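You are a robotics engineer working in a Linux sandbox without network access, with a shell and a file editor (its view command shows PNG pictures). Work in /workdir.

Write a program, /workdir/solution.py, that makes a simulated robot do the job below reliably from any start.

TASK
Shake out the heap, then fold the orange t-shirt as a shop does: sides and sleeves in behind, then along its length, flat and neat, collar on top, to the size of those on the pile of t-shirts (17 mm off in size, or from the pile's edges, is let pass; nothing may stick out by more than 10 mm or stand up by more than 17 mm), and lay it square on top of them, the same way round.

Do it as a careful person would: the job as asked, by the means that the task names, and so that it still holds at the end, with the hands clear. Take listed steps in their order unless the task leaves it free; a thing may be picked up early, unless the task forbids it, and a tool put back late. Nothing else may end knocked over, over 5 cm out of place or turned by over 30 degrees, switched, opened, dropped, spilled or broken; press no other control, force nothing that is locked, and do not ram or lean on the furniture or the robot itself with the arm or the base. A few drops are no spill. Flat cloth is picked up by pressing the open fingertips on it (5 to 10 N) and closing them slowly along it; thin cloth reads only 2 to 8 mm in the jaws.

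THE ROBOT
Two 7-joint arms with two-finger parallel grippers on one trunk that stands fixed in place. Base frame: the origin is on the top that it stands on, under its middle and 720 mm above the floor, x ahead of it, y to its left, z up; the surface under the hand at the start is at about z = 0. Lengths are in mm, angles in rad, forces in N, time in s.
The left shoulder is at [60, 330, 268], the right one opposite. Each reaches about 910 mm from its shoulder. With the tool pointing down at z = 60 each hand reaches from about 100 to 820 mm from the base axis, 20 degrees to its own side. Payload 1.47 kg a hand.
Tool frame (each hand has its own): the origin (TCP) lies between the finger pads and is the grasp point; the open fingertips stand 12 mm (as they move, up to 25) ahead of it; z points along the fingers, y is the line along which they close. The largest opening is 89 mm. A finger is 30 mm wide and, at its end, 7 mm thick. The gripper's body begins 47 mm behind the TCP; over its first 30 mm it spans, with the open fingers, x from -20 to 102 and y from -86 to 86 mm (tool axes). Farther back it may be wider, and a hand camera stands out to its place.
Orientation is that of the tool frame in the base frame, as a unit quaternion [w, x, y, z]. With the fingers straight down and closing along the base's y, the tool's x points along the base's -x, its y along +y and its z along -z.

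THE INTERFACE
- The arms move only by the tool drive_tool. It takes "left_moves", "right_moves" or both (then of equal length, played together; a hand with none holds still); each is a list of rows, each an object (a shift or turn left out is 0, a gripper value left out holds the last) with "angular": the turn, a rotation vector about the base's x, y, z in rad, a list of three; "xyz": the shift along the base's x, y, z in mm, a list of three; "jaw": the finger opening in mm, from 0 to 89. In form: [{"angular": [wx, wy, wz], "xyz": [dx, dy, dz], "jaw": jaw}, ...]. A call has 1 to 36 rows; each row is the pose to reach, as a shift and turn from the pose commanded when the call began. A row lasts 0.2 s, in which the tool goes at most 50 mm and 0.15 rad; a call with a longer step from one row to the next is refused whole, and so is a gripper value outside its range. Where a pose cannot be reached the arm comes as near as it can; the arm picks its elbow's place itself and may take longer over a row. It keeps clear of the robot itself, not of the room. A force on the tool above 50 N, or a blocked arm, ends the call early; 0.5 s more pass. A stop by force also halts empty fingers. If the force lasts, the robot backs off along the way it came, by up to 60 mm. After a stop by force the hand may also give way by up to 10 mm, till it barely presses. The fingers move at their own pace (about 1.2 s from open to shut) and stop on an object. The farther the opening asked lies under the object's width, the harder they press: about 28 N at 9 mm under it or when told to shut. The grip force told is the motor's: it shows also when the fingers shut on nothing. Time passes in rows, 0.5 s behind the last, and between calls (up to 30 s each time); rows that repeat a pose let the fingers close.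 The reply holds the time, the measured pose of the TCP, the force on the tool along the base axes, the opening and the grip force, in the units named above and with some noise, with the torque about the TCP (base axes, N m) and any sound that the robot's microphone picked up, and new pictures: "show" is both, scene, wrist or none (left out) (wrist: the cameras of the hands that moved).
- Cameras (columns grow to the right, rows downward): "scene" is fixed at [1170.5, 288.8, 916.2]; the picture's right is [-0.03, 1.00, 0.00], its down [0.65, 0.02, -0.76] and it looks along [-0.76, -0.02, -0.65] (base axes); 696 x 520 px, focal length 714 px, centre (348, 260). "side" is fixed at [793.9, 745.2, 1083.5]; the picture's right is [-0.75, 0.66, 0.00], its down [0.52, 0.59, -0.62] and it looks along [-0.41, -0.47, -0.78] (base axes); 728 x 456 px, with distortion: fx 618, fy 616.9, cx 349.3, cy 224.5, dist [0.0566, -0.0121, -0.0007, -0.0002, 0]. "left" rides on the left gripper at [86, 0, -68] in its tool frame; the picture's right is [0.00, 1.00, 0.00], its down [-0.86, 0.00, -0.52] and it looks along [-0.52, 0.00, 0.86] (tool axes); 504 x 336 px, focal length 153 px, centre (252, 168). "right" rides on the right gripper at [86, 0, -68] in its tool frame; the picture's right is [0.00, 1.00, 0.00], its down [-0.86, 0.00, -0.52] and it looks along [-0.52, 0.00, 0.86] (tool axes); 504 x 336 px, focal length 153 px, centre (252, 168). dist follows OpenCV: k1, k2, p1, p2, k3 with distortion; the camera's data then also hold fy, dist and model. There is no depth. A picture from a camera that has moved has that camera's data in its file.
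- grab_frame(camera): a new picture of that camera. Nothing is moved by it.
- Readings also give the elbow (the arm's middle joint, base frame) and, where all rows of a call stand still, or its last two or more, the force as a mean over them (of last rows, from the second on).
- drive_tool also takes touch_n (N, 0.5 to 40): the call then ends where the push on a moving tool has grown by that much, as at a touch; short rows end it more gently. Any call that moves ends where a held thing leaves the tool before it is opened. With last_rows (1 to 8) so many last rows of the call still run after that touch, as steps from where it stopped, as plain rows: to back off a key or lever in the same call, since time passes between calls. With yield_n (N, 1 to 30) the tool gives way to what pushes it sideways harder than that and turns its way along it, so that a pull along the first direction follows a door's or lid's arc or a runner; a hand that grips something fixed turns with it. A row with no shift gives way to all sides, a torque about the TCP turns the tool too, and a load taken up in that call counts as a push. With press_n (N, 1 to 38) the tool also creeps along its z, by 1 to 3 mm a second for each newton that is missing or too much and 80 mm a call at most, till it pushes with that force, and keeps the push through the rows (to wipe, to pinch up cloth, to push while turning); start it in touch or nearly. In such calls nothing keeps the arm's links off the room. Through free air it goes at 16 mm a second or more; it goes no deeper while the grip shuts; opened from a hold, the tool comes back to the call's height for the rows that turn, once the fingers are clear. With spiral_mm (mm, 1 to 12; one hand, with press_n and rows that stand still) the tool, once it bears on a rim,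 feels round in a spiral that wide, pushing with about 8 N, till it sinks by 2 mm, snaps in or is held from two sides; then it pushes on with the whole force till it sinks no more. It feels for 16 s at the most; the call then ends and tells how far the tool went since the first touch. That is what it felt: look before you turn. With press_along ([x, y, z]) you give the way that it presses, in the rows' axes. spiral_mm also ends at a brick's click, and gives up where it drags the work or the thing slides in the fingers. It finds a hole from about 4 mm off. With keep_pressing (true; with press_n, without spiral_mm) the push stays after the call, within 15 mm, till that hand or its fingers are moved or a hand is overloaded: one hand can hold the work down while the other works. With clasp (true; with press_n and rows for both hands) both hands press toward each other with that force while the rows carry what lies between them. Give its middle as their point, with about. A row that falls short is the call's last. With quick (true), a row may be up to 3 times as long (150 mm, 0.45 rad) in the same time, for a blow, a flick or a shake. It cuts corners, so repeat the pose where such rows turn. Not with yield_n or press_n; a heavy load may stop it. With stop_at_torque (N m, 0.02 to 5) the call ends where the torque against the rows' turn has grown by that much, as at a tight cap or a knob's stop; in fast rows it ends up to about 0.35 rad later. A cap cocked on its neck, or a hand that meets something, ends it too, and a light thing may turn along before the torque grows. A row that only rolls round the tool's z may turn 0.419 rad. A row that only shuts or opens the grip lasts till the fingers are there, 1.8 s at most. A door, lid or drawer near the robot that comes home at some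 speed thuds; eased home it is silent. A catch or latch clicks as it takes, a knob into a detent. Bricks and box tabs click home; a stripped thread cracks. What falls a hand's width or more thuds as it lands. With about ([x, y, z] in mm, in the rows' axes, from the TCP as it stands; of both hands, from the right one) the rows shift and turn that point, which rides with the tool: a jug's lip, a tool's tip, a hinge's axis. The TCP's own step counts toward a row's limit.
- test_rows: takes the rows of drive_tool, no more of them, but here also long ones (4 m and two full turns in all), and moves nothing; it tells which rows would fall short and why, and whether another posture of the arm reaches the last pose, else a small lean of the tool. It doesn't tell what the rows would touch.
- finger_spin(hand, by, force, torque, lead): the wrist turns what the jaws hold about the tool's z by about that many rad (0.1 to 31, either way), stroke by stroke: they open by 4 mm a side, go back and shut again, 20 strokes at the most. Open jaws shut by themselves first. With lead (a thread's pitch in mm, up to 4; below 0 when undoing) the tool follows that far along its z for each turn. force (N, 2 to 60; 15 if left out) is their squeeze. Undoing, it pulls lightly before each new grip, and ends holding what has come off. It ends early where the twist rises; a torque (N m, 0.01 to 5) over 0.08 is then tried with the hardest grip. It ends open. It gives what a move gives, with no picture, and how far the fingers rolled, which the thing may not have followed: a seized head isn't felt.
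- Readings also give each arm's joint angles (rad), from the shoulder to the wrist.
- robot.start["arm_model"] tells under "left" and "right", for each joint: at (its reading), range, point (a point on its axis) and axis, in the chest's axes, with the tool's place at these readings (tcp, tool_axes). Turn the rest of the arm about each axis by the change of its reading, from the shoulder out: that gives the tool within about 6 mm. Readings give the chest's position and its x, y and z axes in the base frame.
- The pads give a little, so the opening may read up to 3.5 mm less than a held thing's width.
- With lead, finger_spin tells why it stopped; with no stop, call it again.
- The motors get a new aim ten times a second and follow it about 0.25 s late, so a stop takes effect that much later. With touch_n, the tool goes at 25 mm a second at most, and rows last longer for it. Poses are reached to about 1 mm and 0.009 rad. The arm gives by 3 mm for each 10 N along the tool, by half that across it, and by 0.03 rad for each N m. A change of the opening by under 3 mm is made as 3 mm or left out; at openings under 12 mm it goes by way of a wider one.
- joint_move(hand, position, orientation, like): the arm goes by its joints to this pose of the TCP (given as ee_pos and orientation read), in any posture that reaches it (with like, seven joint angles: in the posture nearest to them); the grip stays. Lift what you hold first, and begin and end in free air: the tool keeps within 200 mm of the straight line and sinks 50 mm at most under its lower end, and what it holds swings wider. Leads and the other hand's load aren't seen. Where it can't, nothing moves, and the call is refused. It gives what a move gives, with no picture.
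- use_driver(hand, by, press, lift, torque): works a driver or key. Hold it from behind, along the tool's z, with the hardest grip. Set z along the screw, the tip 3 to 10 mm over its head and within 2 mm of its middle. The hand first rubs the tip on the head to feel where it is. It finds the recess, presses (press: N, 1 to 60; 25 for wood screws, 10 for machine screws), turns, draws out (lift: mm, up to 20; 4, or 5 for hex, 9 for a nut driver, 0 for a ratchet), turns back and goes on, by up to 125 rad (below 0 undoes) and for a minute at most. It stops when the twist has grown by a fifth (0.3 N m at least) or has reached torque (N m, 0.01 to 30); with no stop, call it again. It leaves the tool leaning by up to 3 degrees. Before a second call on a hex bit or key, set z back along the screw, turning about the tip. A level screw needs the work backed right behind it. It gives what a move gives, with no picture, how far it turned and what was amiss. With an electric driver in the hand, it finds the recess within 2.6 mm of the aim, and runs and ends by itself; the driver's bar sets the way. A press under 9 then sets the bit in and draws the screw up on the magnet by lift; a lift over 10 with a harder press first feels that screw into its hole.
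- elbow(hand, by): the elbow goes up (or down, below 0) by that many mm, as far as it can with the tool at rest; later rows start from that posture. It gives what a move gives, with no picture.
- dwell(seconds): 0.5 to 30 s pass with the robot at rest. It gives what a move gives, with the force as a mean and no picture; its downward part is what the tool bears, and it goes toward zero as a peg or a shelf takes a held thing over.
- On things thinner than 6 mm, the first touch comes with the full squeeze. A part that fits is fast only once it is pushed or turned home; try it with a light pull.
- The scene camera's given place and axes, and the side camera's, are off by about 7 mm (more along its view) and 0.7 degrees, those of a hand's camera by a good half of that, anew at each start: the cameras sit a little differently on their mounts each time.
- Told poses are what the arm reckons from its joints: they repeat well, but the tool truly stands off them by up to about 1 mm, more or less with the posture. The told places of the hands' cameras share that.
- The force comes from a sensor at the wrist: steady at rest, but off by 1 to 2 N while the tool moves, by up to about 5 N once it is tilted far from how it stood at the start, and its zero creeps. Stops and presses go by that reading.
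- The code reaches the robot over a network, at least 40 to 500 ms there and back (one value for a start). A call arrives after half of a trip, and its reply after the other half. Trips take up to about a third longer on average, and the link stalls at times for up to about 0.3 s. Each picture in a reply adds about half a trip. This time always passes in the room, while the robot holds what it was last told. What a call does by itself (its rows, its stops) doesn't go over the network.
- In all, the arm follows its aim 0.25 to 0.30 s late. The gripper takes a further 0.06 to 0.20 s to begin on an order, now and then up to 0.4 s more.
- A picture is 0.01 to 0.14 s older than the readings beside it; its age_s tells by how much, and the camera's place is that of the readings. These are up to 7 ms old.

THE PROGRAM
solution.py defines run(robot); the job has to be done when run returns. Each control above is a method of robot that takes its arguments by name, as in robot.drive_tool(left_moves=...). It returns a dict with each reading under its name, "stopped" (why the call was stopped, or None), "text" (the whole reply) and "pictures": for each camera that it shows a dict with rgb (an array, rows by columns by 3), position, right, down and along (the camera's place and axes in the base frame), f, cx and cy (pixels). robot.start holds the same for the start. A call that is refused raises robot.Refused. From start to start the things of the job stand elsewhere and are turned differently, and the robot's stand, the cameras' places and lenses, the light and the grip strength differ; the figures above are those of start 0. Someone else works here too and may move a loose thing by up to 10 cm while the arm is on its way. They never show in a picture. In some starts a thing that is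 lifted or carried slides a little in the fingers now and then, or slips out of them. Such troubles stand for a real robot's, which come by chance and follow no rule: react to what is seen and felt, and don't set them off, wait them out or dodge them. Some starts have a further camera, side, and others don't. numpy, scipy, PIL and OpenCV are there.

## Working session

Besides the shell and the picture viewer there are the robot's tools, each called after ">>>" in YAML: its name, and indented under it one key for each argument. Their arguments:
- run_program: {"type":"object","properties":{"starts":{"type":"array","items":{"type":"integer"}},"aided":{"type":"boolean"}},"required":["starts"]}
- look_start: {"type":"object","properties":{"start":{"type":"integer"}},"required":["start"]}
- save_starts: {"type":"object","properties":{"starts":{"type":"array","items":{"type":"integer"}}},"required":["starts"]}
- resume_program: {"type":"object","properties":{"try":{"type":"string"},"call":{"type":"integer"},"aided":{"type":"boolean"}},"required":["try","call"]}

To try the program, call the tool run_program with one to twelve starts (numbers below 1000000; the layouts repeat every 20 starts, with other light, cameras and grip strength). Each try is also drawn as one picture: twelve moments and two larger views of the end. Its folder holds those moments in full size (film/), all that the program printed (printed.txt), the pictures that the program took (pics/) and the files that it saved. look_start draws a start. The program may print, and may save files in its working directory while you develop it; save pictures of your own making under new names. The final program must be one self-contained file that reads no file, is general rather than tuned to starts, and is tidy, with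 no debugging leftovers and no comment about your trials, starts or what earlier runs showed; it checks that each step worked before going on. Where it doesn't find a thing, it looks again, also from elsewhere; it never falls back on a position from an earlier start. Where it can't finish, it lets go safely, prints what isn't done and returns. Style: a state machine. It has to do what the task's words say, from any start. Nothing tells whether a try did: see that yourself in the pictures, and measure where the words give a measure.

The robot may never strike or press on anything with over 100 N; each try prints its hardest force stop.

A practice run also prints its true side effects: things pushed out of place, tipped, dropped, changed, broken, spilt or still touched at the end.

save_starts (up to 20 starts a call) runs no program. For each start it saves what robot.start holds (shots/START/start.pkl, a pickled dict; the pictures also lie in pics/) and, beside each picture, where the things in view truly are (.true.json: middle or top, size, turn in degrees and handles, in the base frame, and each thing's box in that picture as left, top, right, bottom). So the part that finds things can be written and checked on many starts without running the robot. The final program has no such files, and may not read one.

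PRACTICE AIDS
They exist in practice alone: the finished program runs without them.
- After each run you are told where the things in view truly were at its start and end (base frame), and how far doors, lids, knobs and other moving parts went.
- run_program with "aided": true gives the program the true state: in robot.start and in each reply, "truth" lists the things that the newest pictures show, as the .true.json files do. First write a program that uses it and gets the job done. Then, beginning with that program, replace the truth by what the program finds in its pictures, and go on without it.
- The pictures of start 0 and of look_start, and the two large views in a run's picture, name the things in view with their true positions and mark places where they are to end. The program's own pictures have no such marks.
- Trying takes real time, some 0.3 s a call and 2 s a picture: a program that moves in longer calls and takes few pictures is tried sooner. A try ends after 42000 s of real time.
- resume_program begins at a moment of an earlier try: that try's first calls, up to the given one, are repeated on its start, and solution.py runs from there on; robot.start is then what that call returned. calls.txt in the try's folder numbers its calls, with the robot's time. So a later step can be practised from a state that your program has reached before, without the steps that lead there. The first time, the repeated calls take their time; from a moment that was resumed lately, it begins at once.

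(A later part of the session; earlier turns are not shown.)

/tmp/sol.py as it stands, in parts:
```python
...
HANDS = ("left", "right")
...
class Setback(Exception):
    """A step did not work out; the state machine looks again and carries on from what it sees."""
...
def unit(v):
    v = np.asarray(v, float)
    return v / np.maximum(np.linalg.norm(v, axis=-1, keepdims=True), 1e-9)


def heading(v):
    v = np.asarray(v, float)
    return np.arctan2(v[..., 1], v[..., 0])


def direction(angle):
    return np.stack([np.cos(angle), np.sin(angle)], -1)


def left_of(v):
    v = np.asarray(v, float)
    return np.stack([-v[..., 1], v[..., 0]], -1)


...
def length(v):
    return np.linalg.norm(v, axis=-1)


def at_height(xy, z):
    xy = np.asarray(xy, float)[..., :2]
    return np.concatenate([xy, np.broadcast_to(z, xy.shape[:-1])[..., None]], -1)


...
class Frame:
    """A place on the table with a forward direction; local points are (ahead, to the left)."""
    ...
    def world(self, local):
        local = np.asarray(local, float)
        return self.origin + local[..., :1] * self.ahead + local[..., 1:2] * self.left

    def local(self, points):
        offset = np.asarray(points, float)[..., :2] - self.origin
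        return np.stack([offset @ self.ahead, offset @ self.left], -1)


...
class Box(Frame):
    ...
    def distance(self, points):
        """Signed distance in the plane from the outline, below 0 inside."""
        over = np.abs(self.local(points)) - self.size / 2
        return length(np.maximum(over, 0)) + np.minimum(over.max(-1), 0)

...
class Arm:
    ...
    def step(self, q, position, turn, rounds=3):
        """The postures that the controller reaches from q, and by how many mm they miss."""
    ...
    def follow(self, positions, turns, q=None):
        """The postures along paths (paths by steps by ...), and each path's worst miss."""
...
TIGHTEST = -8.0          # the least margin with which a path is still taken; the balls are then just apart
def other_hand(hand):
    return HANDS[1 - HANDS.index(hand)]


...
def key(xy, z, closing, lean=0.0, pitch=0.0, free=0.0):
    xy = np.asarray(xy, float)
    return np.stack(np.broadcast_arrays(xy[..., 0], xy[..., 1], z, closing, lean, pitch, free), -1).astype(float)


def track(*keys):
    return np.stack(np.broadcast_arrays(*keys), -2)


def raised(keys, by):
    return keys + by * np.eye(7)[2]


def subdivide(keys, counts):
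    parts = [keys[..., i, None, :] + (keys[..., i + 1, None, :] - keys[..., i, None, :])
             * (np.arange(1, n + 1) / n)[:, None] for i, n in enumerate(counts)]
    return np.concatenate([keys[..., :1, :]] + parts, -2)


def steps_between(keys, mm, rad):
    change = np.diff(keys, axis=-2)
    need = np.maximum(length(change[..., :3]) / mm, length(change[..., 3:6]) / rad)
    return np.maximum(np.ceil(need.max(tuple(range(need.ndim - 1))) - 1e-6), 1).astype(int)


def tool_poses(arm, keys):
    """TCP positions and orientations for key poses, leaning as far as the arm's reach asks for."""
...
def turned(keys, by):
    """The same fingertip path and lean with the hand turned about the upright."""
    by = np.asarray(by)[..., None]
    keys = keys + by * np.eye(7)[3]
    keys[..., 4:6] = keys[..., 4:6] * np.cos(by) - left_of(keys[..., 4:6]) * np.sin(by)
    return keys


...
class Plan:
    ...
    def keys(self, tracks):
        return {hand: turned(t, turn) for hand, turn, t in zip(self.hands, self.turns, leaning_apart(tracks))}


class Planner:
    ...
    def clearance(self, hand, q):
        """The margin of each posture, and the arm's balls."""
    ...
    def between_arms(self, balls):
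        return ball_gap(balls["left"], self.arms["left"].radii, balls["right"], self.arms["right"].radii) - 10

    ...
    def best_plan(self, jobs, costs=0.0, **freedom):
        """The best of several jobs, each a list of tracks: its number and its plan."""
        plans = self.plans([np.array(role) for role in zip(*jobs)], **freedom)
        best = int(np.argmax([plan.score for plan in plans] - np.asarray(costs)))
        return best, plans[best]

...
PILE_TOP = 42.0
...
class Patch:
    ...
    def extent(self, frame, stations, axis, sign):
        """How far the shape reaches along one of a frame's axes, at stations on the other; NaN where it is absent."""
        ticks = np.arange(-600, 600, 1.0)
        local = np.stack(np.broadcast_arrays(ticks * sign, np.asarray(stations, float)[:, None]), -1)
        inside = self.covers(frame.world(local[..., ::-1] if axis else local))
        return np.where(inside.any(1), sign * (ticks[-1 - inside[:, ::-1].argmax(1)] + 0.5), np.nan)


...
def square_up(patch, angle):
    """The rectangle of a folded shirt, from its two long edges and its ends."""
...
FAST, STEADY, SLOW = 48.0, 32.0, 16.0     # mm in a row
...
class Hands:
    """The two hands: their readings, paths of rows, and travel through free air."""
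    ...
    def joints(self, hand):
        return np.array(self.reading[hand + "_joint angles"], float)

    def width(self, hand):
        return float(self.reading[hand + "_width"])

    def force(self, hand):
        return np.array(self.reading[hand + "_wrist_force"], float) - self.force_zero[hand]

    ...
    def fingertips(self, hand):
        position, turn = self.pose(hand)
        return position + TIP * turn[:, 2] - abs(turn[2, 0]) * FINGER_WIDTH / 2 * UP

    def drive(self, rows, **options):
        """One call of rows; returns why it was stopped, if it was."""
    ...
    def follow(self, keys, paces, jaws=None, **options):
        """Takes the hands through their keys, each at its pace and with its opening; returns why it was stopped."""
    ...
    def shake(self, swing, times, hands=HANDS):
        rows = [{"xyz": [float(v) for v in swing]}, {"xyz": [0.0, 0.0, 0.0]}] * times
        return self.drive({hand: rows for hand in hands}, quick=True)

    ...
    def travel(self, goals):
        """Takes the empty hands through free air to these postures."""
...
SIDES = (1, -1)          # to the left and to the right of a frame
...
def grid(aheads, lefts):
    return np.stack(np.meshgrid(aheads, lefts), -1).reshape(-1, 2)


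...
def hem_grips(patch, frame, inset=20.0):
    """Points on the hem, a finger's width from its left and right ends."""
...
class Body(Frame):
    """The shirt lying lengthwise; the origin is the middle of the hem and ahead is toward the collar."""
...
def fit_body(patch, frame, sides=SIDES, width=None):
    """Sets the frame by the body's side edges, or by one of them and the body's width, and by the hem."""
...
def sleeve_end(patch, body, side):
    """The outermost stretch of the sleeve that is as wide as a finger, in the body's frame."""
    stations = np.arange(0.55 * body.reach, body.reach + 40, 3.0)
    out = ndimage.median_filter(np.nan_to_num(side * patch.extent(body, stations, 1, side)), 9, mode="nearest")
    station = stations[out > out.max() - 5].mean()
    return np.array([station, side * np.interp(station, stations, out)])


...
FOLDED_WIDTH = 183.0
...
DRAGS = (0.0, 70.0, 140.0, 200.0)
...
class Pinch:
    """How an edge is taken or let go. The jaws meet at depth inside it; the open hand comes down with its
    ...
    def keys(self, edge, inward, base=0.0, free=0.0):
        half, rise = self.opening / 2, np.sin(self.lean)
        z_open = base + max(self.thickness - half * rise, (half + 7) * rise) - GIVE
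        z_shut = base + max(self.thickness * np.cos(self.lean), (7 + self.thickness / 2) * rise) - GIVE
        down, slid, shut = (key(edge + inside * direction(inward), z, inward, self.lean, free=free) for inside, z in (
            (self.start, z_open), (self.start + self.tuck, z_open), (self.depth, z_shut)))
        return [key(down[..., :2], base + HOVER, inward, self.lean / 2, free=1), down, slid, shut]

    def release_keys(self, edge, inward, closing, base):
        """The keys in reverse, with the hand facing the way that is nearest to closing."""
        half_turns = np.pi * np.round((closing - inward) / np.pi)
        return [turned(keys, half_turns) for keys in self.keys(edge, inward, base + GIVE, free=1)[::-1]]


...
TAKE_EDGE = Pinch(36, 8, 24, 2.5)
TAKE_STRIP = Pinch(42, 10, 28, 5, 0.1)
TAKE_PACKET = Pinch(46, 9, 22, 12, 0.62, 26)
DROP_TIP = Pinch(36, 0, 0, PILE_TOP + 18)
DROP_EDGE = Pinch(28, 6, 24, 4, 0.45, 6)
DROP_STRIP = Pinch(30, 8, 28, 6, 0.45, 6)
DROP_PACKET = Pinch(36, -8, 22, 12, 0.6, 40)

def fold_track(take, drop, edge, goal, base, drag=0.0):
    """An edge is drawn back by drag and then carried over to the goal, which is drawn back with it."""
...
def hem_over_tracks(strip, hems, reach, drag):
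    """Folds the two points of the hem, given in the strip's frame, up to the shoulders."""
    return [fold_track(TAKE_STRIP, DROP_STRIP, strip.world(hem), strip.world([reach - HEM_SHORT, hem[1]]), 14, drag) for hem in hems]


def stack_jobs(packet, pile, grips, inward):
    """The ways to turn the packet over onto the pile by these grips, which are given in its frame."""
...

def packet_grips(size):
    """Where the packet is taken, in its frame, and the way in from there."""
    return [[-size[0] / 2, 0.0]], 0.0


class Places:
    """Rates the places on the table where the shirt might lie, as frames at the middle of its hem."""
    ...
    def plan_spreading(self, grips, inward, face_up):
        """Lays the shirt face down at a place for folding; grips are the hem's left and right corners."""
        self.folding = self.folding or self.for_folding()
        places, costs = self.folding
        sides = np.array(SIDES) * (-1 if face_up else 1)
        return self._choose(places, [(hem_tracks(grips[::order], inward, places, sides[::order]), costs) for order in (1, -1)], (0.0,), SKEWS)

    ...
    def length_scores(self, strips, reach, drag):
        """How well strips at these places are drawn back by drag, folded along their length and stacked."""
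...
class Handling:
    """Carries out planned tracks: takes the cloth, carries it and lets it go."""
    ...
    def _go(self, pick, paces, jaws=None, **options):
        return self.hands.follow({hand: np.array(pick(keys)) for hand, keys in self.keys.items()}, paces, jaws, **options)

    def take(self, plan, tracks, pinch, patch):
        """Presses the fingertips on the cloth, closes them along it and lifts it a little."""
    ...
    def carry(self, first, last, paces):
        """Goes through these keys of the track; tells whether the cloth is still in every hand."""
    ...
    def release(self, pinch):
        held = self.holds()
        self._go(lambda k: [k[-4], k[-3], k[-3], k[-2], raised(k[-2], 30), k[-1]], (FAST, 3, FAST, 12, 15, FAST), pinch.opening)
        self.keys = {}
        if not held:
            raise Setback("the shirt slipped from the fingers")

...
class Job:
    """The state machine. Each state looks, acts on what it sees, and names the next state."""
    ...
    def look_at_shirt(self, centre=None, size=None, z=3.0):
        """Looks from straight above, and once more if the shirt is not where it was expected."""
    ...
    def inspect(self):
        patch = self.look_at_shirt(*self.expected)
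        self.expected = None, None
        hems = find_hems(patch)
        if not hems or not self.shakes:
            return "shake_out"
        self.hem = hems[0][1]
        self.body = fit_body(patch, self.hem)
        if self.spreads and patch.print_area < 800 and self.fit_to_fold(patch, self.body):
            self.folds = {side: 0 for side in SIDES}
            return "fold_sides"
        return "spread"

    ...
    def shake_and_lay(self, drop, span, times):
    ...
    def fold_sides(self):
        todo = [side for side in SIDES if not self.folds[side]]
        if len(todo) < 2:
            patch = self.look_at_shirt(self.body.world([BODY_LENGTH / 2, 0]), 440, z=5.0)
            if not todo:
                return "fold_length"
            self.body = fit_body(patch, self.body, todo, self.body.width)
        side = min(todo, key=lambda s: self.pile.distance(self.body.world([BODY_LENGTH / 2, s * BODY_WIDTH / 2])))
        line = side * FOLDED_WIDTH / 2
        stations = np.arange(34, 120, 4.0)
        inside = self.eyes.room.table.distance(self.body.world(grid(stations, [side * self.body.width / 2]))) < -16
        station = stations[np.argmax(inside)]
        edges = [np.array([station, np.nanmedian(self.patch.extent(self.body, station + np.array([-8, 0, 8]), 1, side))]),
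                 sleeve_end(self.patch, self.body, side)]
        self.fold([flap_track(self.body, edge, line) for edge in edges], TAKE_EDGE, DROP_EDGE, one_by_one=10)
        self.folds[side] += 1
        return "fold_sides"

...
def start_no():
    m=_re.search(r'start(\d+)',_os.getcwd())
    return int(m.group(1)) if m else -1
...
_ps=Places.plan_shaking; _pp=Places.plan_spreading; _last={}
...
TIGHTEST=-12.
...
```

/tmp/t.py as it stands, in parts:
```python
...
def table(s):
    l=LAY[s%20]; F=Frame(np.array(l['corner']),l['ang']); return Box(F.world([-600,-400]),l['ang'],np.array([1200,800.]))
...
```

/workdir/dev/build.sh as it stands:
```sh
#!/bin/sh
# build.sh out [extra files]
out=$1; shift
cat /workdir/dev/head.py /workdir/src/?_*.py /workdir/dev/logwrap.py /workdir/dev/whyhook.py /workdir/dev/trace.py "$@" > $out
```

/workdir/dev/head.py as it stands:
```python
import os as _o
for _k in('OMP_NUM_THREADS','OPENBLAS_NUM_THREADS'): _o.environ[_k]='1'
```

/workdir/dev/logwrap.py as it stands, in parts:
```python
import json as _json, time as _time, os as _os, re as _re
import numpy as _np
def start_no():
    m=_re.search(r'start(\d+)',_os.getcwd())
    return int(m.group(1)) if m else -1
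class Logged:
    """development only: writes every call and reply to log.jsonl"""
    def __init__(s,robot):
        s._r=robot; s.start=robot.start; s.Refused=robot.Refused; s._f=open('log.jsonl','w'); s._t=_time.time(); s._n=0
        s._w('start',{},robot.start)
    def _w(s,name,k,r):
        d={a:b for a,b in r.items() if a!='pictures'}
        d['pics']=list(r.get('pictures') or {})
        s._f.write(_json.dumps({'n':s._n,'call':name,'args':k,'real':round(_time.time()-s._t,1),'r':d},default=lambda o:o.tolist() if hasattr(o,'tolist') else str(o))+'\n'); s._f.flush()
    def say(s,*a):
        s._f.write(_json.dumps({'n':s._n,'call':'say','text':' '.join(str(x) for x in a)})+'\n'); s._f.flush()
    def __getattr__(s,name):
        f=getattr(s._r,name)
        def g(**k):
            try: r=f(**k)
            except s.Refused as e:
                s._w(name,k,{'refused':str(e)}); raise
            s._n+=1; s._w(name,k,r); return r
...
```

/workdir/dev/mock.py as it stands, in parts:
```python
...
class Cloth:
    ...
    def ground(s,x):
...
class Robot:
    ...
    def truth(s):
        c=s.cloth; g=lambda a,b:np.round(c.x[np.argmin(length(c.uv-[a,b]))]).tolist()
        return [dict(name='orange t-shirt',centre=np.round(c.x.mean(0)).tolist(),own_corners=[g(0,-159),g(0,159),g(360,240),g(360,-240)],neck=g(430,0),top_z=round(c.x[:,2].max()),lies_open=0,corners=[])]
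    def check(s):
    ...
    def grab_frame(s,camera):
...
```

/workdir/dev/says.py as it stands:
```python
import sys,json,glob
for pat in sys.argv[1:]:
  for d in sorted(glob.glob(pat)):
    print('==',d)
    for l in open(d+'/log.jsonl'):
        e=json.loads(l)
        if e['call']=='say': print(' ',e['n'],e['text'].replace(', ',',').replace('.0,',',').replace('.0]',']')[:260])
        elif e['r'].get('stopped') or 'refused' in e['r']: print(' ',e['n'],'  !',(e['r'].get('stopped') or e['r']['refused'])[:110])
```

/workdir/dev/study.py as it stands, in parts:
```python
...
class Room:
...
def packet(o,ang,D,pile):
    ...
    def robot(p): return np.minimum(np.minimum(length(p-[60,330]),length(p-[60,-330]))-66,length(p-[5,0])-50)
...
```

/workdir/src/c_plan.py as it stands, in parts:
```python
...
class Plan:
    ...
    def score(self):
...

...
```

```bash
cd /workdir; cat > dev/xlib.py <<'E'
# ======== experiment helpers
def truth_of(job,cams=('scene','left','right')):
    for c in cams:
        r=job.hands.robot.grab_frame(camera=c)
        for t in r.get('truth') or []:
            if t['name'].startswith('orange'): return t
def report(job,tag,F,t=None):
    t=t or truth_of(job)
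    if t is None: job.hands.robot.say('TRUE',tag,'none'); return None
    P=np.array(t['own_corners']+[t['neck']],float); L=np.column_stack([F.local(P),P[:,2]])
    L=np.vstack([L[:2][np.argsort(-L[:2,1])],L[2:4][np.argsort(-L[2:4,1])],L[4:]])
    job.hands.robot.say('TRUE',tag,np.round(L).astype(int).tolist(),'top',t['top_z'],'open',t['lies_open']); return L
def true_body(t):
    P=np.array(t['own_corners'],float)[:,:2]; o=P[:2].mean(0); n=np.array(t['neck'],float)[:2]
    return Body(o,heading(n-o),length(P[0]-P[1]),length(n-o)+20)
def true_tips(t,F):
    L=F.local(np.array(t['own_corners'],float)[2:]); return dict(zip(SIDES,L[np.argsort(-L[:,1])]))
E
cat > dev/x2.py <<'E'
RUNS=[22,27,42,47,28,31,30,35,36,29,21,39]
LIMIT=7300
I=RUNS.index(start_no()) if start_no() in RUNS else start_no()%12
SHOW={'on':False}
_drive=Hands.drive
def _d(s,rows,**o):
    if SHOW['on'] and not o.get('press_n'): o['show']='wrist'
    return _drive(s,rows,**o)
Hands.drive=_d
# (forward, z, pace, lateral, arc); pace>50 is quick
LAYS={'base':[(0,421,48),(436,0,32)],
 'quick':[(0,435,48),(415,28,140),(415,28,140),(436,0,12)],
 'C':[(0,421,48),(80,350,32),(0,290,32),(20,200,32),(235,195,40),(436,0,32)],
 'arc':[(0,440,48,0,1),(0,421,48,0,1),(210,210,32,0,1),(330,100,32),(436,0,32)],
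 'arcquick':[(0,445,48,0,1),(0,435,8,0,1),(300,130,130,0,.6),(300,130,130,0,.6),(436,0,32)],
 'drag':[(-90,421,48),(60,270,32),(170,265,32),(436,0,32)],
 'wiggle':[(0,421,48),(110,310,32),(115,305,40,70),(135,285,40,-70),(155,270,40,50),(175,255,40,0),(436,0,32)],
 'brush':[(200,430,48),(40,250,40),(130,470,48),(0,435,40),(415,28,140),(415,28,140),(436,0,12)],
 'drop':[(0,421,48),(50,380,32),(130,200,100),(130,200,100),(240,190,40),(436,0,32)]}
def lay_keys(K,steps):
    out={}
    for h in HANDS:
        k=K[h]; T=unit(k[6,:2]-k[7,:2]); o=unit(k[6,:2]-K[other_hand(h)][6,:2]); rows=[]
        for f,z,pace,*rest in steps:
            lat,arc=(list(rest)+[0,0])[:2]; p=np.clip(1-z/421,0,1); r=k[6]+(k[7]-k[6])*p
            r[:2]=k[6,:2]-T*f+left_of(T)*lat-o*arc*16; r[2]=z
            rows.append(turned(r,arc*.6*np.sign(left_of(o)@T)))
        out[h]=np.array(rows)
    return out
def lay_ok(job,keys):
    c=np.maximum(steps_between(np.array(list(keys.values())),40.,.2),1); B={}; m=[]
    for h,k in keys.items():
        arm=job.planner.arms[h]; P,R=tool_poses(arm,subdivide(k,c)); q=job.hands.joints(h)[None]; Q=[]
        for p,r in zip(P,R): q,miss=arm.step(q,p[None],r[None],6); Q.append(q[0]); m.append(30-10*miss[0])
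        g,B[h]=job.planner.clearance(h,np.array(Q)); m.append(g.min())
    return min(m+[job.planner.between_arms(B).min()])
def do_lay(job,name,place):
    K=job.cloth.keys; steps=LAYS[name]; keys=lay_keys(K,steps); m=lay_ok(job,keys)
    if m<-12 and name!='base': job.hands.robot.say('skip',name,round(m)); return None
    for quick,g in itertools.groupby(range(len(steps)),key=lambda i:steps[i][2]>50):
        g=list(g); st=job.hands.follow({h:keys[h][g] for h in HANDS},[steps[i][2] for i in g],**({'quick':True} if quick else {}))
        if st: raise Setback('lay stopped '+st)
    return report(job,'lay '+name,place)
def lift(job):
    st=job.hands.follow(lay_keys(job.cloth.keys,[(380,150,48),(150,420,48),(0,480,48),(0,482,1)]),[48,48,48,.7])
    if st: raise Setback('lift stopped '+st)
def spread(self):
    grips=hem_grips(self.patch,self.hem)
    place,plan=self.places.plan_spreading(grips,self.hem.angle,self.patch.print_area>800)
    self.hands.robot.say('PLACE',np.round(place.origin),round(np.degrees(place.angle)))
    self.cloth.take(plan,self.patch); self.expected=place.world([220,0]),480
    if self.spreads: self.shake_and_lay(length(grips[0]-grips[1])-10,1); self.spreads+=1; return 'inspect'
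    self.spreads+=1
    left,right=(self.cloth.keys[h][5:,:2] for h in HANDS); apart=unit(left-right)*(length(grips[0]-grips[1])-10-length(left-right))[:,None]/2; left+=apart; right-=apart
    if not self.cloth.carry(4,5,FAST): raise Setback('lost')
    self.cloth.spread(5); self.hands.shake([0,0,-100],1)
    self.cloth._go(lambda k:[raised(k[6],50)],FAST)
    names=list(LAYS)[1:]; names=names[I%8:]+names[:I%8]; score={}
    for n in names:
        L=do_lay(self,n,place)
        if L is not None: score[n]=np.minimum(abs(L[2:4,1]-L[4,1]),230).sum()-2*max(400-L[4,0],0)
        if self.hands.fingertips('left')[2]<100: lift(self)
    best=max(score,key=score.get) if I%2 and score else 'base'
    do_lay(self,best,place); self.cloth.release()
    return 'inspect'
Job.spread=spread
_inspect=Job.inspect
def inspect(self):
    if not self.spreads: return _inspect(self)
    patch=self.look_at_shirt(*self.expected); self.expected=None,None; t=truth_of(self,('left','right','scene')); b=true_body(t); self.hem=self.body=b; report(self,'laid',b,t)
    if patch.print_area<800 and b.reach>390 and b.width>280 or self.spreads>2: return 'fold_sides'
    return 'spread'
Job.inspect=inspect
EDGE=[Pinch(36,8,24,2.5),Pinch(28,2,14,2.5),Pinch(36,6,22,0,.45,8),Pinch(30,-2,12,0,.15,2)]
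STRIP=[Pinch(42,10,28,1,.1),Pinch(32,2,16,2,.1),Pinch(42,6,24,0,.5,10)]
def gesture_release(job,base,mode,tag):
    c=job.cloth; SHOW['on']=True
    c._go(lambda k:[k[-3],k[-3]],(3,FAST))
    if mode==0: c._go(lambda k:[k[-2],raised(k[-2],18)],(12,15))
    else:
        def iron(k):
            a=k[-3].copy(); f=unit(k[-2,:2]-k[-4,:2]); a[2]=base+(4,4,9)[mode]; a[4]=0; b=a.copy(); b[:2]+=f*52; return [a,b]
        c._go(iron,(12,10)); c._go(lambda k:[raised(iron(k)[1],25)],15)
    SHOW['on']=False; c._go(lambda k:[k[-1]],FAST); c.keys={}
_go0=Handling._go
def take_show(job,plan):
    job.cloth.take(plan,job.patch)
    for h in job.cloth.keys: job.hands.robot.grab_frame(camera=h)
    job.hands.robot.say('JAWS',[job.hands.width(h) for h in job.cloth.keys])
def do_fold(job,tracks,base,mode,tag):
    take_show(job,job.planner.best_plan([tracks])[0]); SHOW['on']=True
    try:
        pace=min(STEADY,length(tracks[-1][6,:2]-tracks[-1][4,:2])/9); job.cloth.carry(4,5,pace); job.cloth.carry(6,6,pace)
    finally: SHOW['on']=False
    gesture_release(job,base,mode,tag)
def unroll(job,side,mode):
    b=job.body; P=b.world([345,side*138]); inw=b.angle-side*np.pi/2; d=direction(inw); base=PILE_TOP if job.pile.distance(P)<-5 else 0
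    air=[[(15,25),(75,22)],[(10,90),(50,25)],[(10,90),(60,14),(20,10)]][mode]; end=(85,58,4)[mode]
    pl=Pinch(40,0,0,4); tr=track(*pl.keys(P,inw,base),*[key(P+d*x,z+base,inw) for x,z in air],*Pinch(36,0,0,4).release_keys(P+d*end,inw,inw,base+4))
    job.cloth.take(job.planner.best_plan([[tr]])[0],job.patch); job.cloth.carry(4,4+len(air),22); job.cloth.release()
def fold_sides(self):
    say=self.hands.robot.say; b=self.body; todo=[s for s in SIDES if not self.folds[s]]
    if not todo: return 'fold_length'
    side=min(todo,key=lambda s:self.pile.distance(b.world([220,s*159]))); n=2-len(todo); self.folds[side]+=1
    t=truth_of(self,('left','right','scene')); P=np.array(t['own_corners'],float)[:,:2]
    if n:
        hem=P[np.argmax(side*b.local(P[:2])[:,1])]; o=hem-side*b.left*b.width/2; b=self.body=Body(o,heading(np.array(t['neck'][:2])-o),b.width,b.reach)
    tip=true_tips(t,b)[side]; drawn=None
    if side*tip[1]<205:
        mode=(I//2+n)%3; say('UNROLL',side,mode); unroll(self,side,mode)
        self.look_at_shirt(b.world([220,0]),460); report(self,'unrolled',b); drawn=b.world([318,side*222])
    stations=np.arange(30,120,4.); station=stations[np.argmax(self.eyes.room.table.distance(b.world(grid(stations,[side*b.width/2])))<-16)]
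    e0=np.array([station,np.nanmedian(self.patch.extent(b,station+np.array([-8,0,8]),1,side))]); e1=sleeve_end(self.patch,b,side)
    v0,v1,mode,over=(I+n*2)%4,(I+1+n*2)%4,(I//4+n)%3,(0,30)[(I//2+n)%2]
    say('SIDE',side,'pinch',v0,v1,'release',mode,'over',over,np.round([e0,e1]).tolist())
    trs=[]
    for e,v,dr in((e0,v0,None),(e1,v1,drawn)):
        tk=EDGE[v]; dp=replace(DROP_EDGE,depth=tk.depth,start=tk.depth-18); E=b.world(e); a=e[0] if dr is None else 318
        if dr is not None: dr=b.world([e[0],side*222]); a=e[0]
        tr=fold_track(tk,dp,E,b.world([a,side*FOLDED_WIDTH/2]),6,dr,over)
        if self.pile.distance(b.world(e-[0,side*20]))<-5: tr[:5,2]+=PILE_TOP
        trs.append(tr)
    do_fold(self,trs,6,mode,'side')
    self.look_at_shirt(b.world([220,0]),440,z=5.); report(self,'side done',b)
    return 'fold_sides'
Job.fold_sides=fold_sides
def fold_length(self):
    g=globals(); v,mode=I%3,(I//3)%3; tk=g['TAKE_STRIP']=STRIP[v]; g['DROP_STRIP']=replace(DROP_STRIP,depth=tk.depth,start=tk.depth-20)
    end=I//2%2; g['packet_grips']=lambda size:([[size[0]/2-11 if end else -size[0]/2,s*(size[1]/2-26)] for s in SIDES],np.pi*end)
    strip=fit_body(self.patch,self.body); hems=strip.local(hem_grips(self.patch,strip,24)); batch=Frame(strip.origin[None],np.array([strip.angle]))
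    drag=max(DRAGS,key=lambda d:self.places.length_scores(batch,strip.reach,d)[0]); self.hands.robot.say('HALF pinch',v,'release',mode,'drag',drag)
    do_fold(self,hem_over_tracks(strip,hems,strip.reach,drag),14,mode,'half')
    self.body=Body(strip.world([strip.reach/2-drag,0]),strip.angle,strip.width,strip.reach/2); return 'stack'
Job.fold_length=fold_length
def stack(self):
    g=globals(); v=I%2+(I//4==1); tk=g['TAKE_PACKET']=[Pinch(50,12,30,0,.25),Pinch(46,2,22,0,.58,20),Pinch(40,2,20,0,.15)][v]; g['DROP_PACKET']=replace(DROP_PACKET,depth=tk.depth,start=tk.depth-32)
    patch=self.look_at_shirt(self.body.world([self.body.reach/2,0]),240,z=10.); packet=square_up(patch,self.body.angle); report(self,'packet',packet)
    self.hands.robot.say('STACK end',I//2%2,'pinch',v)
    take_show(self,self.planner.best_plan(stack_jobs(packet,self.pile,*packet_grips(packet.size)),orders=[HANDS])[0]); SHOW['on']=True
    try:
        for i in(4,5,6,7): self.cloth.carry(i,i,STEADY if i<7 else 22); self.hands.robot.grab_frame(camera='scene')
    finally: SHOW['on']=False
    gesture_release(self,PILE_TOP,0,'stack'); return 'check'
Job.stack=stack
def check(self):
    self.look_at_shirt(self.pile.origin,240,z=PILE_TOP+10); report(self,'stacked',self.pile); self.hands.robot.grab_frame(camera='scene')
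    (g0,g1),inw=packet_grips(np.array([225.,183])); tr=[]
    for a,b in(g0,g1):
        P=self.pile.world([a*.82,b]); k=Pinch(40,0,0,0).keys(P,self.pile.angle,PILE_TOP+28); tr.append(track(*k,*k[::-1]))
    plan=self.planner.best_plan([tr],tries=0)[0]
    if plan.margin>TIGHTEST and _time.time()-self.hands.robot._t<LIMIT+300:
        c=self.cloth; c.keys=plan.keys; self.hands.travel(plan.starts); c._go(lambda k:[k[1]],20)
        for _ in range(2): self.hands.drive({h:[{}]*4 for h in HANDS},press_n=15,press_along=[0.,0.,-1.])
        self.hands.robot.say('PAT',[np.round(self.hands.fingertips(h)).tolist() for h in HANDS],[np.round(self.hands.force(h)[2]) for h in HANDS])
        c._go(lambda k:[k[0]],30); c.keys={}; self.look_at_shirt(self.pile.origin,240,z=PILE_TOP+10); report(self,'patted',self.pile)
    return 'done'
Job.check=check
E
cat > /tmp/relax2.py <<'E'
_pp=Places.plan_spreading; _ps=Places.plan_shaking; _last={}
def _a(s,*a): r=_ps(s,*a); _last['p']=r[0]; _last['k']=.75; return r
def _b(s,*a): r=_pp(s,*a); _last['p']=r[0]; _last['k']=1; return r
Places.plan_shaking=_a; Places.plan_spreading=_b
def _tele(f):
    def g(s,*a):
        try: return f(s,*a)
        finally:
            c=s.hands.robot._r.cloth; p=_last['p']; x=p.world(c.uv*[_last['k'],-1]); c.x=at_height(x,np.maximum(c.ground(at_height(x,0)),0)+2); c.v*=0; c.calm=99
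    return g
Job.shake_out=_tele(Job.shake_out); Job.spread=_tele(Job.spread)
E
cat > /tmp/relax3.py <<'E'
_tt=true_tips
true_tips=lambda t,F:{s:v*[1,.8] for s,v in _tt(t,F).items()}
E
export OMP_NUM_THREADS=1 OPENBLAS_NUM_THREADS=1; dev/build.sh /tmp/sol.py dev/xlib.py dev/x2.py /tmp/relax2.py /tmp/relax3.py; (timeout 560 python3 dev/mock.py /tmp/sol.py 31 > /tmp/o1 2>&1 & timeout 560 python3 dev/mock.py /tmp/sol.py 42 > /tmp/o2 2>&1; wait); tail -20 /tmp/o1 /tmp/o2; python3 dev/says.py mock/m_start31 mock/m_start42
```

```text
== mock/m_start31
  0 STATE survey t 0 real 0
  20 square_up {'origin': [268.2,-192.3],'angle': 16,'size': [217.4,175.8],'top': 0.0}
  20 square_up {'origin': [268.2,-192.3],'angle': 16,'size': [217.4,175.7],'top': 0.0}
  20 STATE inspect t 21.4 real 6
  24 LOOK area 20768 print 0
  24 STATE shake_out t 26.0 real 7
  24 PLAN 15/-15 lr  from [[368,70],[524,10]] to [[85,-69],[473,-110]] lean/pitch [[-0,0.04,0,-0],[0,-0.03,0,-0]]
  34   ! stopped in row 1 (right hand): the force on the tool changed by as much as was asked
  38 STATE inspect t 54.0 real 30
  43 LOOK area 109879 print 0
  43 fit_body {'origin': [310.4,209.8],'angle': -95.9,'width': 321.4,'reach': 335.5,'waviness': 50.5}
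  43 STATE spread t 59.5 real 31
  43 PLACE [495.  44.] 168
  43 PLAN 10/8 lr  from [[169,201],[448,171]] to [[501,186],[443,-88]] lean/pitch [[0,0.05,0.4,-0.03],[0,-0,0.45,-0]]
  52   ! stopped in row 4 (right hand): the force on the tool changed by as much as was asked
  57 TRUE lay wiggle [[60,162,12],[65,-151,2],[344,120,6],[347,-126,2],[422,13,2]] top 22 open 0
  58 skip brush -13
  62 TRUE lay drop [[64,166,2],[65,-151,2],[353,177,2],[363,-172,2],[422,13,2]] top 21 open 0
  67 TRUE lay quick [[60,167,2],[58,-152,2],[369,166,2],[371,-132,12],[423,13,2]] top 20 open 0
  68 skip C -23
  68 skip arc -110
  68 skip arcquick -112
  68 skip drag -42
  72 TRUE lay drop [[59,168,2],[64,-151,2],[371,136,2],[362,-160,6],[422,11,2]] top 28 open 0
  73 STATE inspect t 128.6 real 101
  78 LOOK area 145458 print 0
  79 TRUE laid [[0,159,2],[0,-159,2],[361,233,2],[360,-233,2],[424,0,2]] top 44 open 0
  79 STATE fold_sides t 134.1 real 102
  80 UNROLL 1 2
  80 PLAN 26/1 l  from [[129,-19]] to [[130,-15]] lean/pitch [[0,-0,0,-0]]
  91 LOOK area 135299 print 0
  92 TRUE unrolled [[1,159,2],[2,-156,11],[390,152,2],[360,-233,2],[416,11,2]] top 30 open 0
  92 SIDE 1 pinch 1 2 release 1 over 0 [[30,160],[358,162]]
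  92 PLAN 17/1 rl  from [[436,-92],[115,-19]] to [[457,8],[147,129]] lean/pitch [[0,-0,0.45,0],[-0.45,-0,0.45,0]]
  101 JAWS [3.2,12.8]
  112 LOOK area 93242 print 0
  113 TRUE side done [[17,59,12],[28,-149,2],[360,8,10],[393,-178,2],[410,63,2]] top 30 open 0
  113 STATE fold_sides t 183.8 real 119
  114 UNROLL -1 0
  114 PLAN 25/0 l  from [[131,202]] to [[125,117]] lean/pitch [[0,0,0,0]]
  126 LOOK area 89482 print 0
  127 TRUE unrolled [[-10,99,15],[-22,-157,2],[324,-40,11],[371,-151,2],[385,0,2]] top 30 open 0
  127 SIDE -1 pinch 3 0 release 2 over 30 [[30,-160],[294,-166]]
  127 PLAN 13/1 rl  from [[445,190],[182,202]] to [[438,84],[172,52]] lean/pitch [[0.15,-0.12,-0.45,0],[0,-0,-0.45,0]]
  137 JAWS [3.2,3.2]
  149 LOOK area 54524 print 0
  150 TRUE side done [[-17,72,12],[-1,-49,6],[321,-26,12],[278,-45,16],[385,0,2]] top 33 open 0
  150 STATE fold_sides t 239.0 real 139
  150 STATE fold_length t 239.0 real 139
  150 fit_body {'origin': [473.3,29.8],'angle': 170.6,'width': 147,'reach': 410.9,'waviness': 4.0}
  150 HALF pinch 2 release 1 drag 140.0
  150 PLAN 11/2 rl  from [[455,-29],[454,94]] to [[236,8],[255,127]] lean/pitch [[-0.5,0.24,0.48,0.21],[-0.49,-0.32,0.42,-0.31]]
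  159 JAWS [6.4,9.6]
  165 STATE stack t 265.2 real 151
  171 LOOK area 31054 print 0
  171 square_up {'origin': [298.6,60.9],'angle': 175.1,'size': [232,148.9],'top': 0.0}
  172 TRUE packet [[37,56,28],[49,-82,23],[21,-8,2],[-6,-28,2],[109,13,2]] top 33 open 0
  172 STACK end 0 pinch 2
  172 PLAN 9/3 lr  from [[398,101],[390,4]] to [[163,-172],[189,-265]] lean/pitch [[0.13,0.42,-0.44,0.37],[0.12,-0.35,-0.36,-0.45]]
  181 JAWS [16,12.8]
  192 STATE check t 301.5 real 176
  197 LOOK area 32443 print 0
  198 TRUE stacked [[82,53,44],[100,-41,44],[40,69,51],[85,59,66],[110,-16,48]] top 76 open 0
== mock/m_start42
  0 STATE survey t 0 real 0
  20 square_up {'origin': [663.7,15.1],'angle': 92,'size': [217.4,175.6],'top': 0.0}
  20 square_up {'origin': [663.7,15.1],'angle': 91.9,'size': [217.4,175.6],'top': 0.0}
  20 STATE inspect t 21.4 real 6
  24 LOOK area 21208 print 0
  24 STATE shake_out t 26.0 real 8
  24 PLAN 10/-18 lr  from [[745,313],[628,194]] to [[462,124],[657,-214]] lean/pitch [[0,0.34,0,-0],[0,0.03,0,0]]
  33   ! stopped in row 1 (right hand): the force on the tool changed by as much as was asked
  37 STATE inspect t 53.4 real 35
  42 LOOK area 110277 print 0
  42 fit_body {'origin': [299.1,-196.1],'angle': 30.2,'width': 321.5,'reach': 351.5,'waviness': 50.9}
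  42 STATE spread t 58.8 real 36
  42 PLACE [ 317. -114.] 84
  42 PLAN 10/23 lr  from [[250,-63],[389,-304]] to [[181,-75],[458,-105]] lean/pitch [[0,-0,-0.39,-0],[0,-0.08,-0.46,-0]]
  51   ! stopped in row 3 (right hand): the force on the tool changed by as much as was asked
  56 TRUE lay arc [[34,145,3],[60,-159,2],[348,145,11],[368,-142,2],[420,1,2]] top 17 open 0
  61 TRUE lay arcquick [[55,149,2],[44,-156,2],[368,104,2],[364,-129,2],[420,1,2]] top 16 open 0
  64 TRUE lay drag [[61,152,2],[60,-149,7],[369,98,2],[354,-121,6],[420,0,2]] top 14 open 0
  67 TRUE lay wiggle [[62,147,2],[46,-157,14],[358,57,10],[361,-103,19],[419,-2,2]] top 27 open 0
  72 TRUE lay brush [[62,144,2],[59,-142,16],[372,156,2],[368,-200,2],[420,1,2]] top 17 open 0
  77 TRUE lay drop [[50,155,2],[54,-141,22],[372,145,2],[361,-154,2],[420,1,2]] top 24 open 0
  82 TRUE lay quick [[41,156,2],[49,-122,2],[371,124,2],[370,-178,2],[420,0,2]] top 17 open 0
  83 skip C -96
  85 TRUE lay base [[49,159,2],[59,-156,2],[368,112,2],[368,-138,11],[420,1,2]] top 20 open 0
  86 STATE inspect t 174.5 real 142
  92 LOOK area 145028 print 0
  93 TRUE laid [[0,159,2],[0,-159,2],[360,233,2],[360,-234,2],[424,0,2]] top 2 open 0
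  93 STATE fold_sides t 182.0 real 143
  94 UNROLL -1 1
  94 PLAN 30/0 r  from [[490,215]] to [[432,221]] lean/pitch [[0,-0,0,-0]]
  105 LOOK area 133396 print 0
  106 TRUE unrolled [[0,159,2],[2,-160,2],[360,233,2],[389,-145,2],[414,-14,2]] top 26 open 0
  106 SIDE -1 pinch 2 3 release 0 over 30 [[30,-160],[354,-158]]
  106 PLAN 14/1 rl  from [[457,-98],[498,223]] to [[371,-89],[333,240]] lean/pitch [[-0.45,0.12,0.45,0],[0.15,0,-0.45,0]]
  115 JAWS [3.2,3.2]
  125 LOOK area 98037 print 0
  126 TRUE side done [[2,138,2],[74,-38,11],[360,233,2],[360,0,6],[414,-13,2]] top 29 open 0
  126 STATE fold_sides t 230.1 real 162
  127 UNROLL 1 2
  127 PLAN 30/0 r  from [[230,242]] to [[234,242]] lean/pitch [[0,0,0,0]]
  140 LOOK area 84742 print 0
  141 TRUE unrolled [[3,159,2],[72,-8,11],[388,178,2],[370,55,10],[403,19,2]] top 32 open 0
  141 SIDE 1 pinch 0 1 release 1 over 0 [[30,160],[364,174]]
  141 PLAN 10/1 rl  from [[205,-72],[209,263]] to [[288,-79],[388,248]] lean/pitch [[0,0,-0.45,0],[0,-0,0.45,0]]
  150 JAWS [3.2,12.8]
  161 LOOK area 51066 print 0
  162 TRUE side done [[7,39,2],[95,2,11],[369,82,11],[382,2,22],[404,50,2]] top 31 open 0
  162 STATE fold_sides t 283.9 real 180
  162 STATE fold_length t 283.9 real 180
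  162 fit_body {'origin': [322.2,-93.1],'angle': 87.9,'width': 146,'reach': 393.9,'waviness': 2.6}
  162 HALF pinch 2 release 0 drag 140.0
  162 PLAN 11/1 lr  from [[267,-77],[379,-66]] to [[275,123],[386,119]] lean/pitch [[0.5,-0.25,-0.45,-0.27],[-0.5,-0.25,0.44,-0.3]]
  172 SETBACK fold_length the fingertips find nothing to press on
  173 STATE fold_length t 300.4 real 183
  173 fit_body {'origin': [322.2,-93.1],'angle': 87.9,'width': 146,'reach': 393.9,'waviness': 2.6}
  173 HALF pinch 2 release 0 drag 140.0
  173 PLAN 11/1 lr  from [[267,-77],[379,-66]] to [[275,123],[386,119]] lean/pitch [[0.5,-0.25,-0.45,-0.27],[-0.5,-0.25,0.44,-0.3]]
  183 JAWS [6.4,6.4]
  188 STATE stack t 324.1 real 194
  193 LOOK area 27992 print 0
  193 square_up {'origin': [331.2,71.5],'angle': 89.9,'size': [224.4,136],'top': 0.0}
  194 TRUE packet [[19,31,25],[-1,-27,14],[61,57,2],[47,-18,23],[106,6,18]] top 34 open 0
  194 STACK end 1 pinch 0
  194 PLAN -23/15 lr l:joint 2@9.0 l:room -23@9.2 r:joint -15@9.0 arms -18@1.0 from [[289,143],[373,143]] to [[703,88],[619,85]] lean/pitch [[0.1,0.63,-0.59,0.68],[0.1,-0.82,-0.16,0.47]]
  194 SETBACK stack the hands have no room to take the shirt there
  194 STATE stack t 329.6 real 203
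  196 LOOK area 27994 print 0
  196 square_up {'origin': [332.1,72.2],'angle': 89.3,'size': [226,135.6],'top': 0.0}
  197 TRUE packet [[18,32,25],[-2,-26,14],[60,59,2],[46,-16,23],[106,8,18]] top 34 open 0
  197 STACK end 1 pinch 0
  197 PLAN -19/14 lr l:joint -2@9.2 l:room -17@9.2 r:joint -13@9.0 arms -19@2.0 from [[291,145],[375,144]] to [[703,88],[620,86]] lean/pitch [[0.1,0.62,-0.62,0.61],[0.1,-0.81,-0.16,0.47]]
  197 SETBACK stack the hands have no room to take the shirt there
  197 STATE stack t 329.6 real 212
  199 LOOK area 27990 print 0
  199 square_up {'origin': [331.7,71.5],'angle': 89.5,'size': [224.4,136.6],'top': 0.0}
  200 TRUE packet [[19,32,25],[-1,-26,14],[61,58,2],[47,-17,23],[106,8,18]] top 34 open 0
  200 STACK end 1 pinch 0
  200 PLAN -18/17 lr l:joint -5@9.0 l:room -8@9.0 r:joint -7@9.0 arms -18@2.0 from [[290,143],[375,142]] to [[704,88],[619,85]] lean/pitch [[0.1,0.8,-0.73,0.47],[0.1,-0.81,-0.17,0.49]]
  200 SETBACK stack the hands have no room to take the shirt there
  200 STATE stack t 329.6 real 221
  202 LOOK area 27992 print 0
  202 square_up {'origin': [332,71.7],'angle': 89.3,'size': [224.9,135.5],'top': 0.0}
  203 TRUE packet [[19,32,25],[-1,-26,14],[61,59,2],[47,-16,23],[106,8,18]] top 34 open 0
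  203 STACK end 1 pinch 0
  203 PLAN -16/11 lr arms -16@1.0 from [[291,144],[375,143]] to [[703,88],[620,85]] lean/pitch [[0.1,0.64,-0.58,0.47],[-0.32,0.66,-0.05,0.84]]
  203 SETBACK stack the hands have no room to take the shirt there
  203 STATE stack t 329.6 real 229
  205 LOOK area 27994 print 0
  205 square_up {'origin': [331.4,71.5],'angle': 89.8,'size': [224.4,136.2],'top': 0.0}
  206 TRUE packet [[19,31,25],[-1,-27,14],[61,58,2],[47,-17,23],[107,7,18]] top 34 open 0
  206 STACK end 1 pinch 0
  206 PLAN -16/11 lr l:room 2@7.0 arms -16@1.0 from [[290,143],[374,143]] to [[703,88],[619,85]] lean/pitch [[0.1,0.63,-0.21,0.72],[-0.31,0.67,-0.06,0.9]]
  206 SETBACK stack the hands have no room to take the shirt theretail: option used in invalid context -- 2
```

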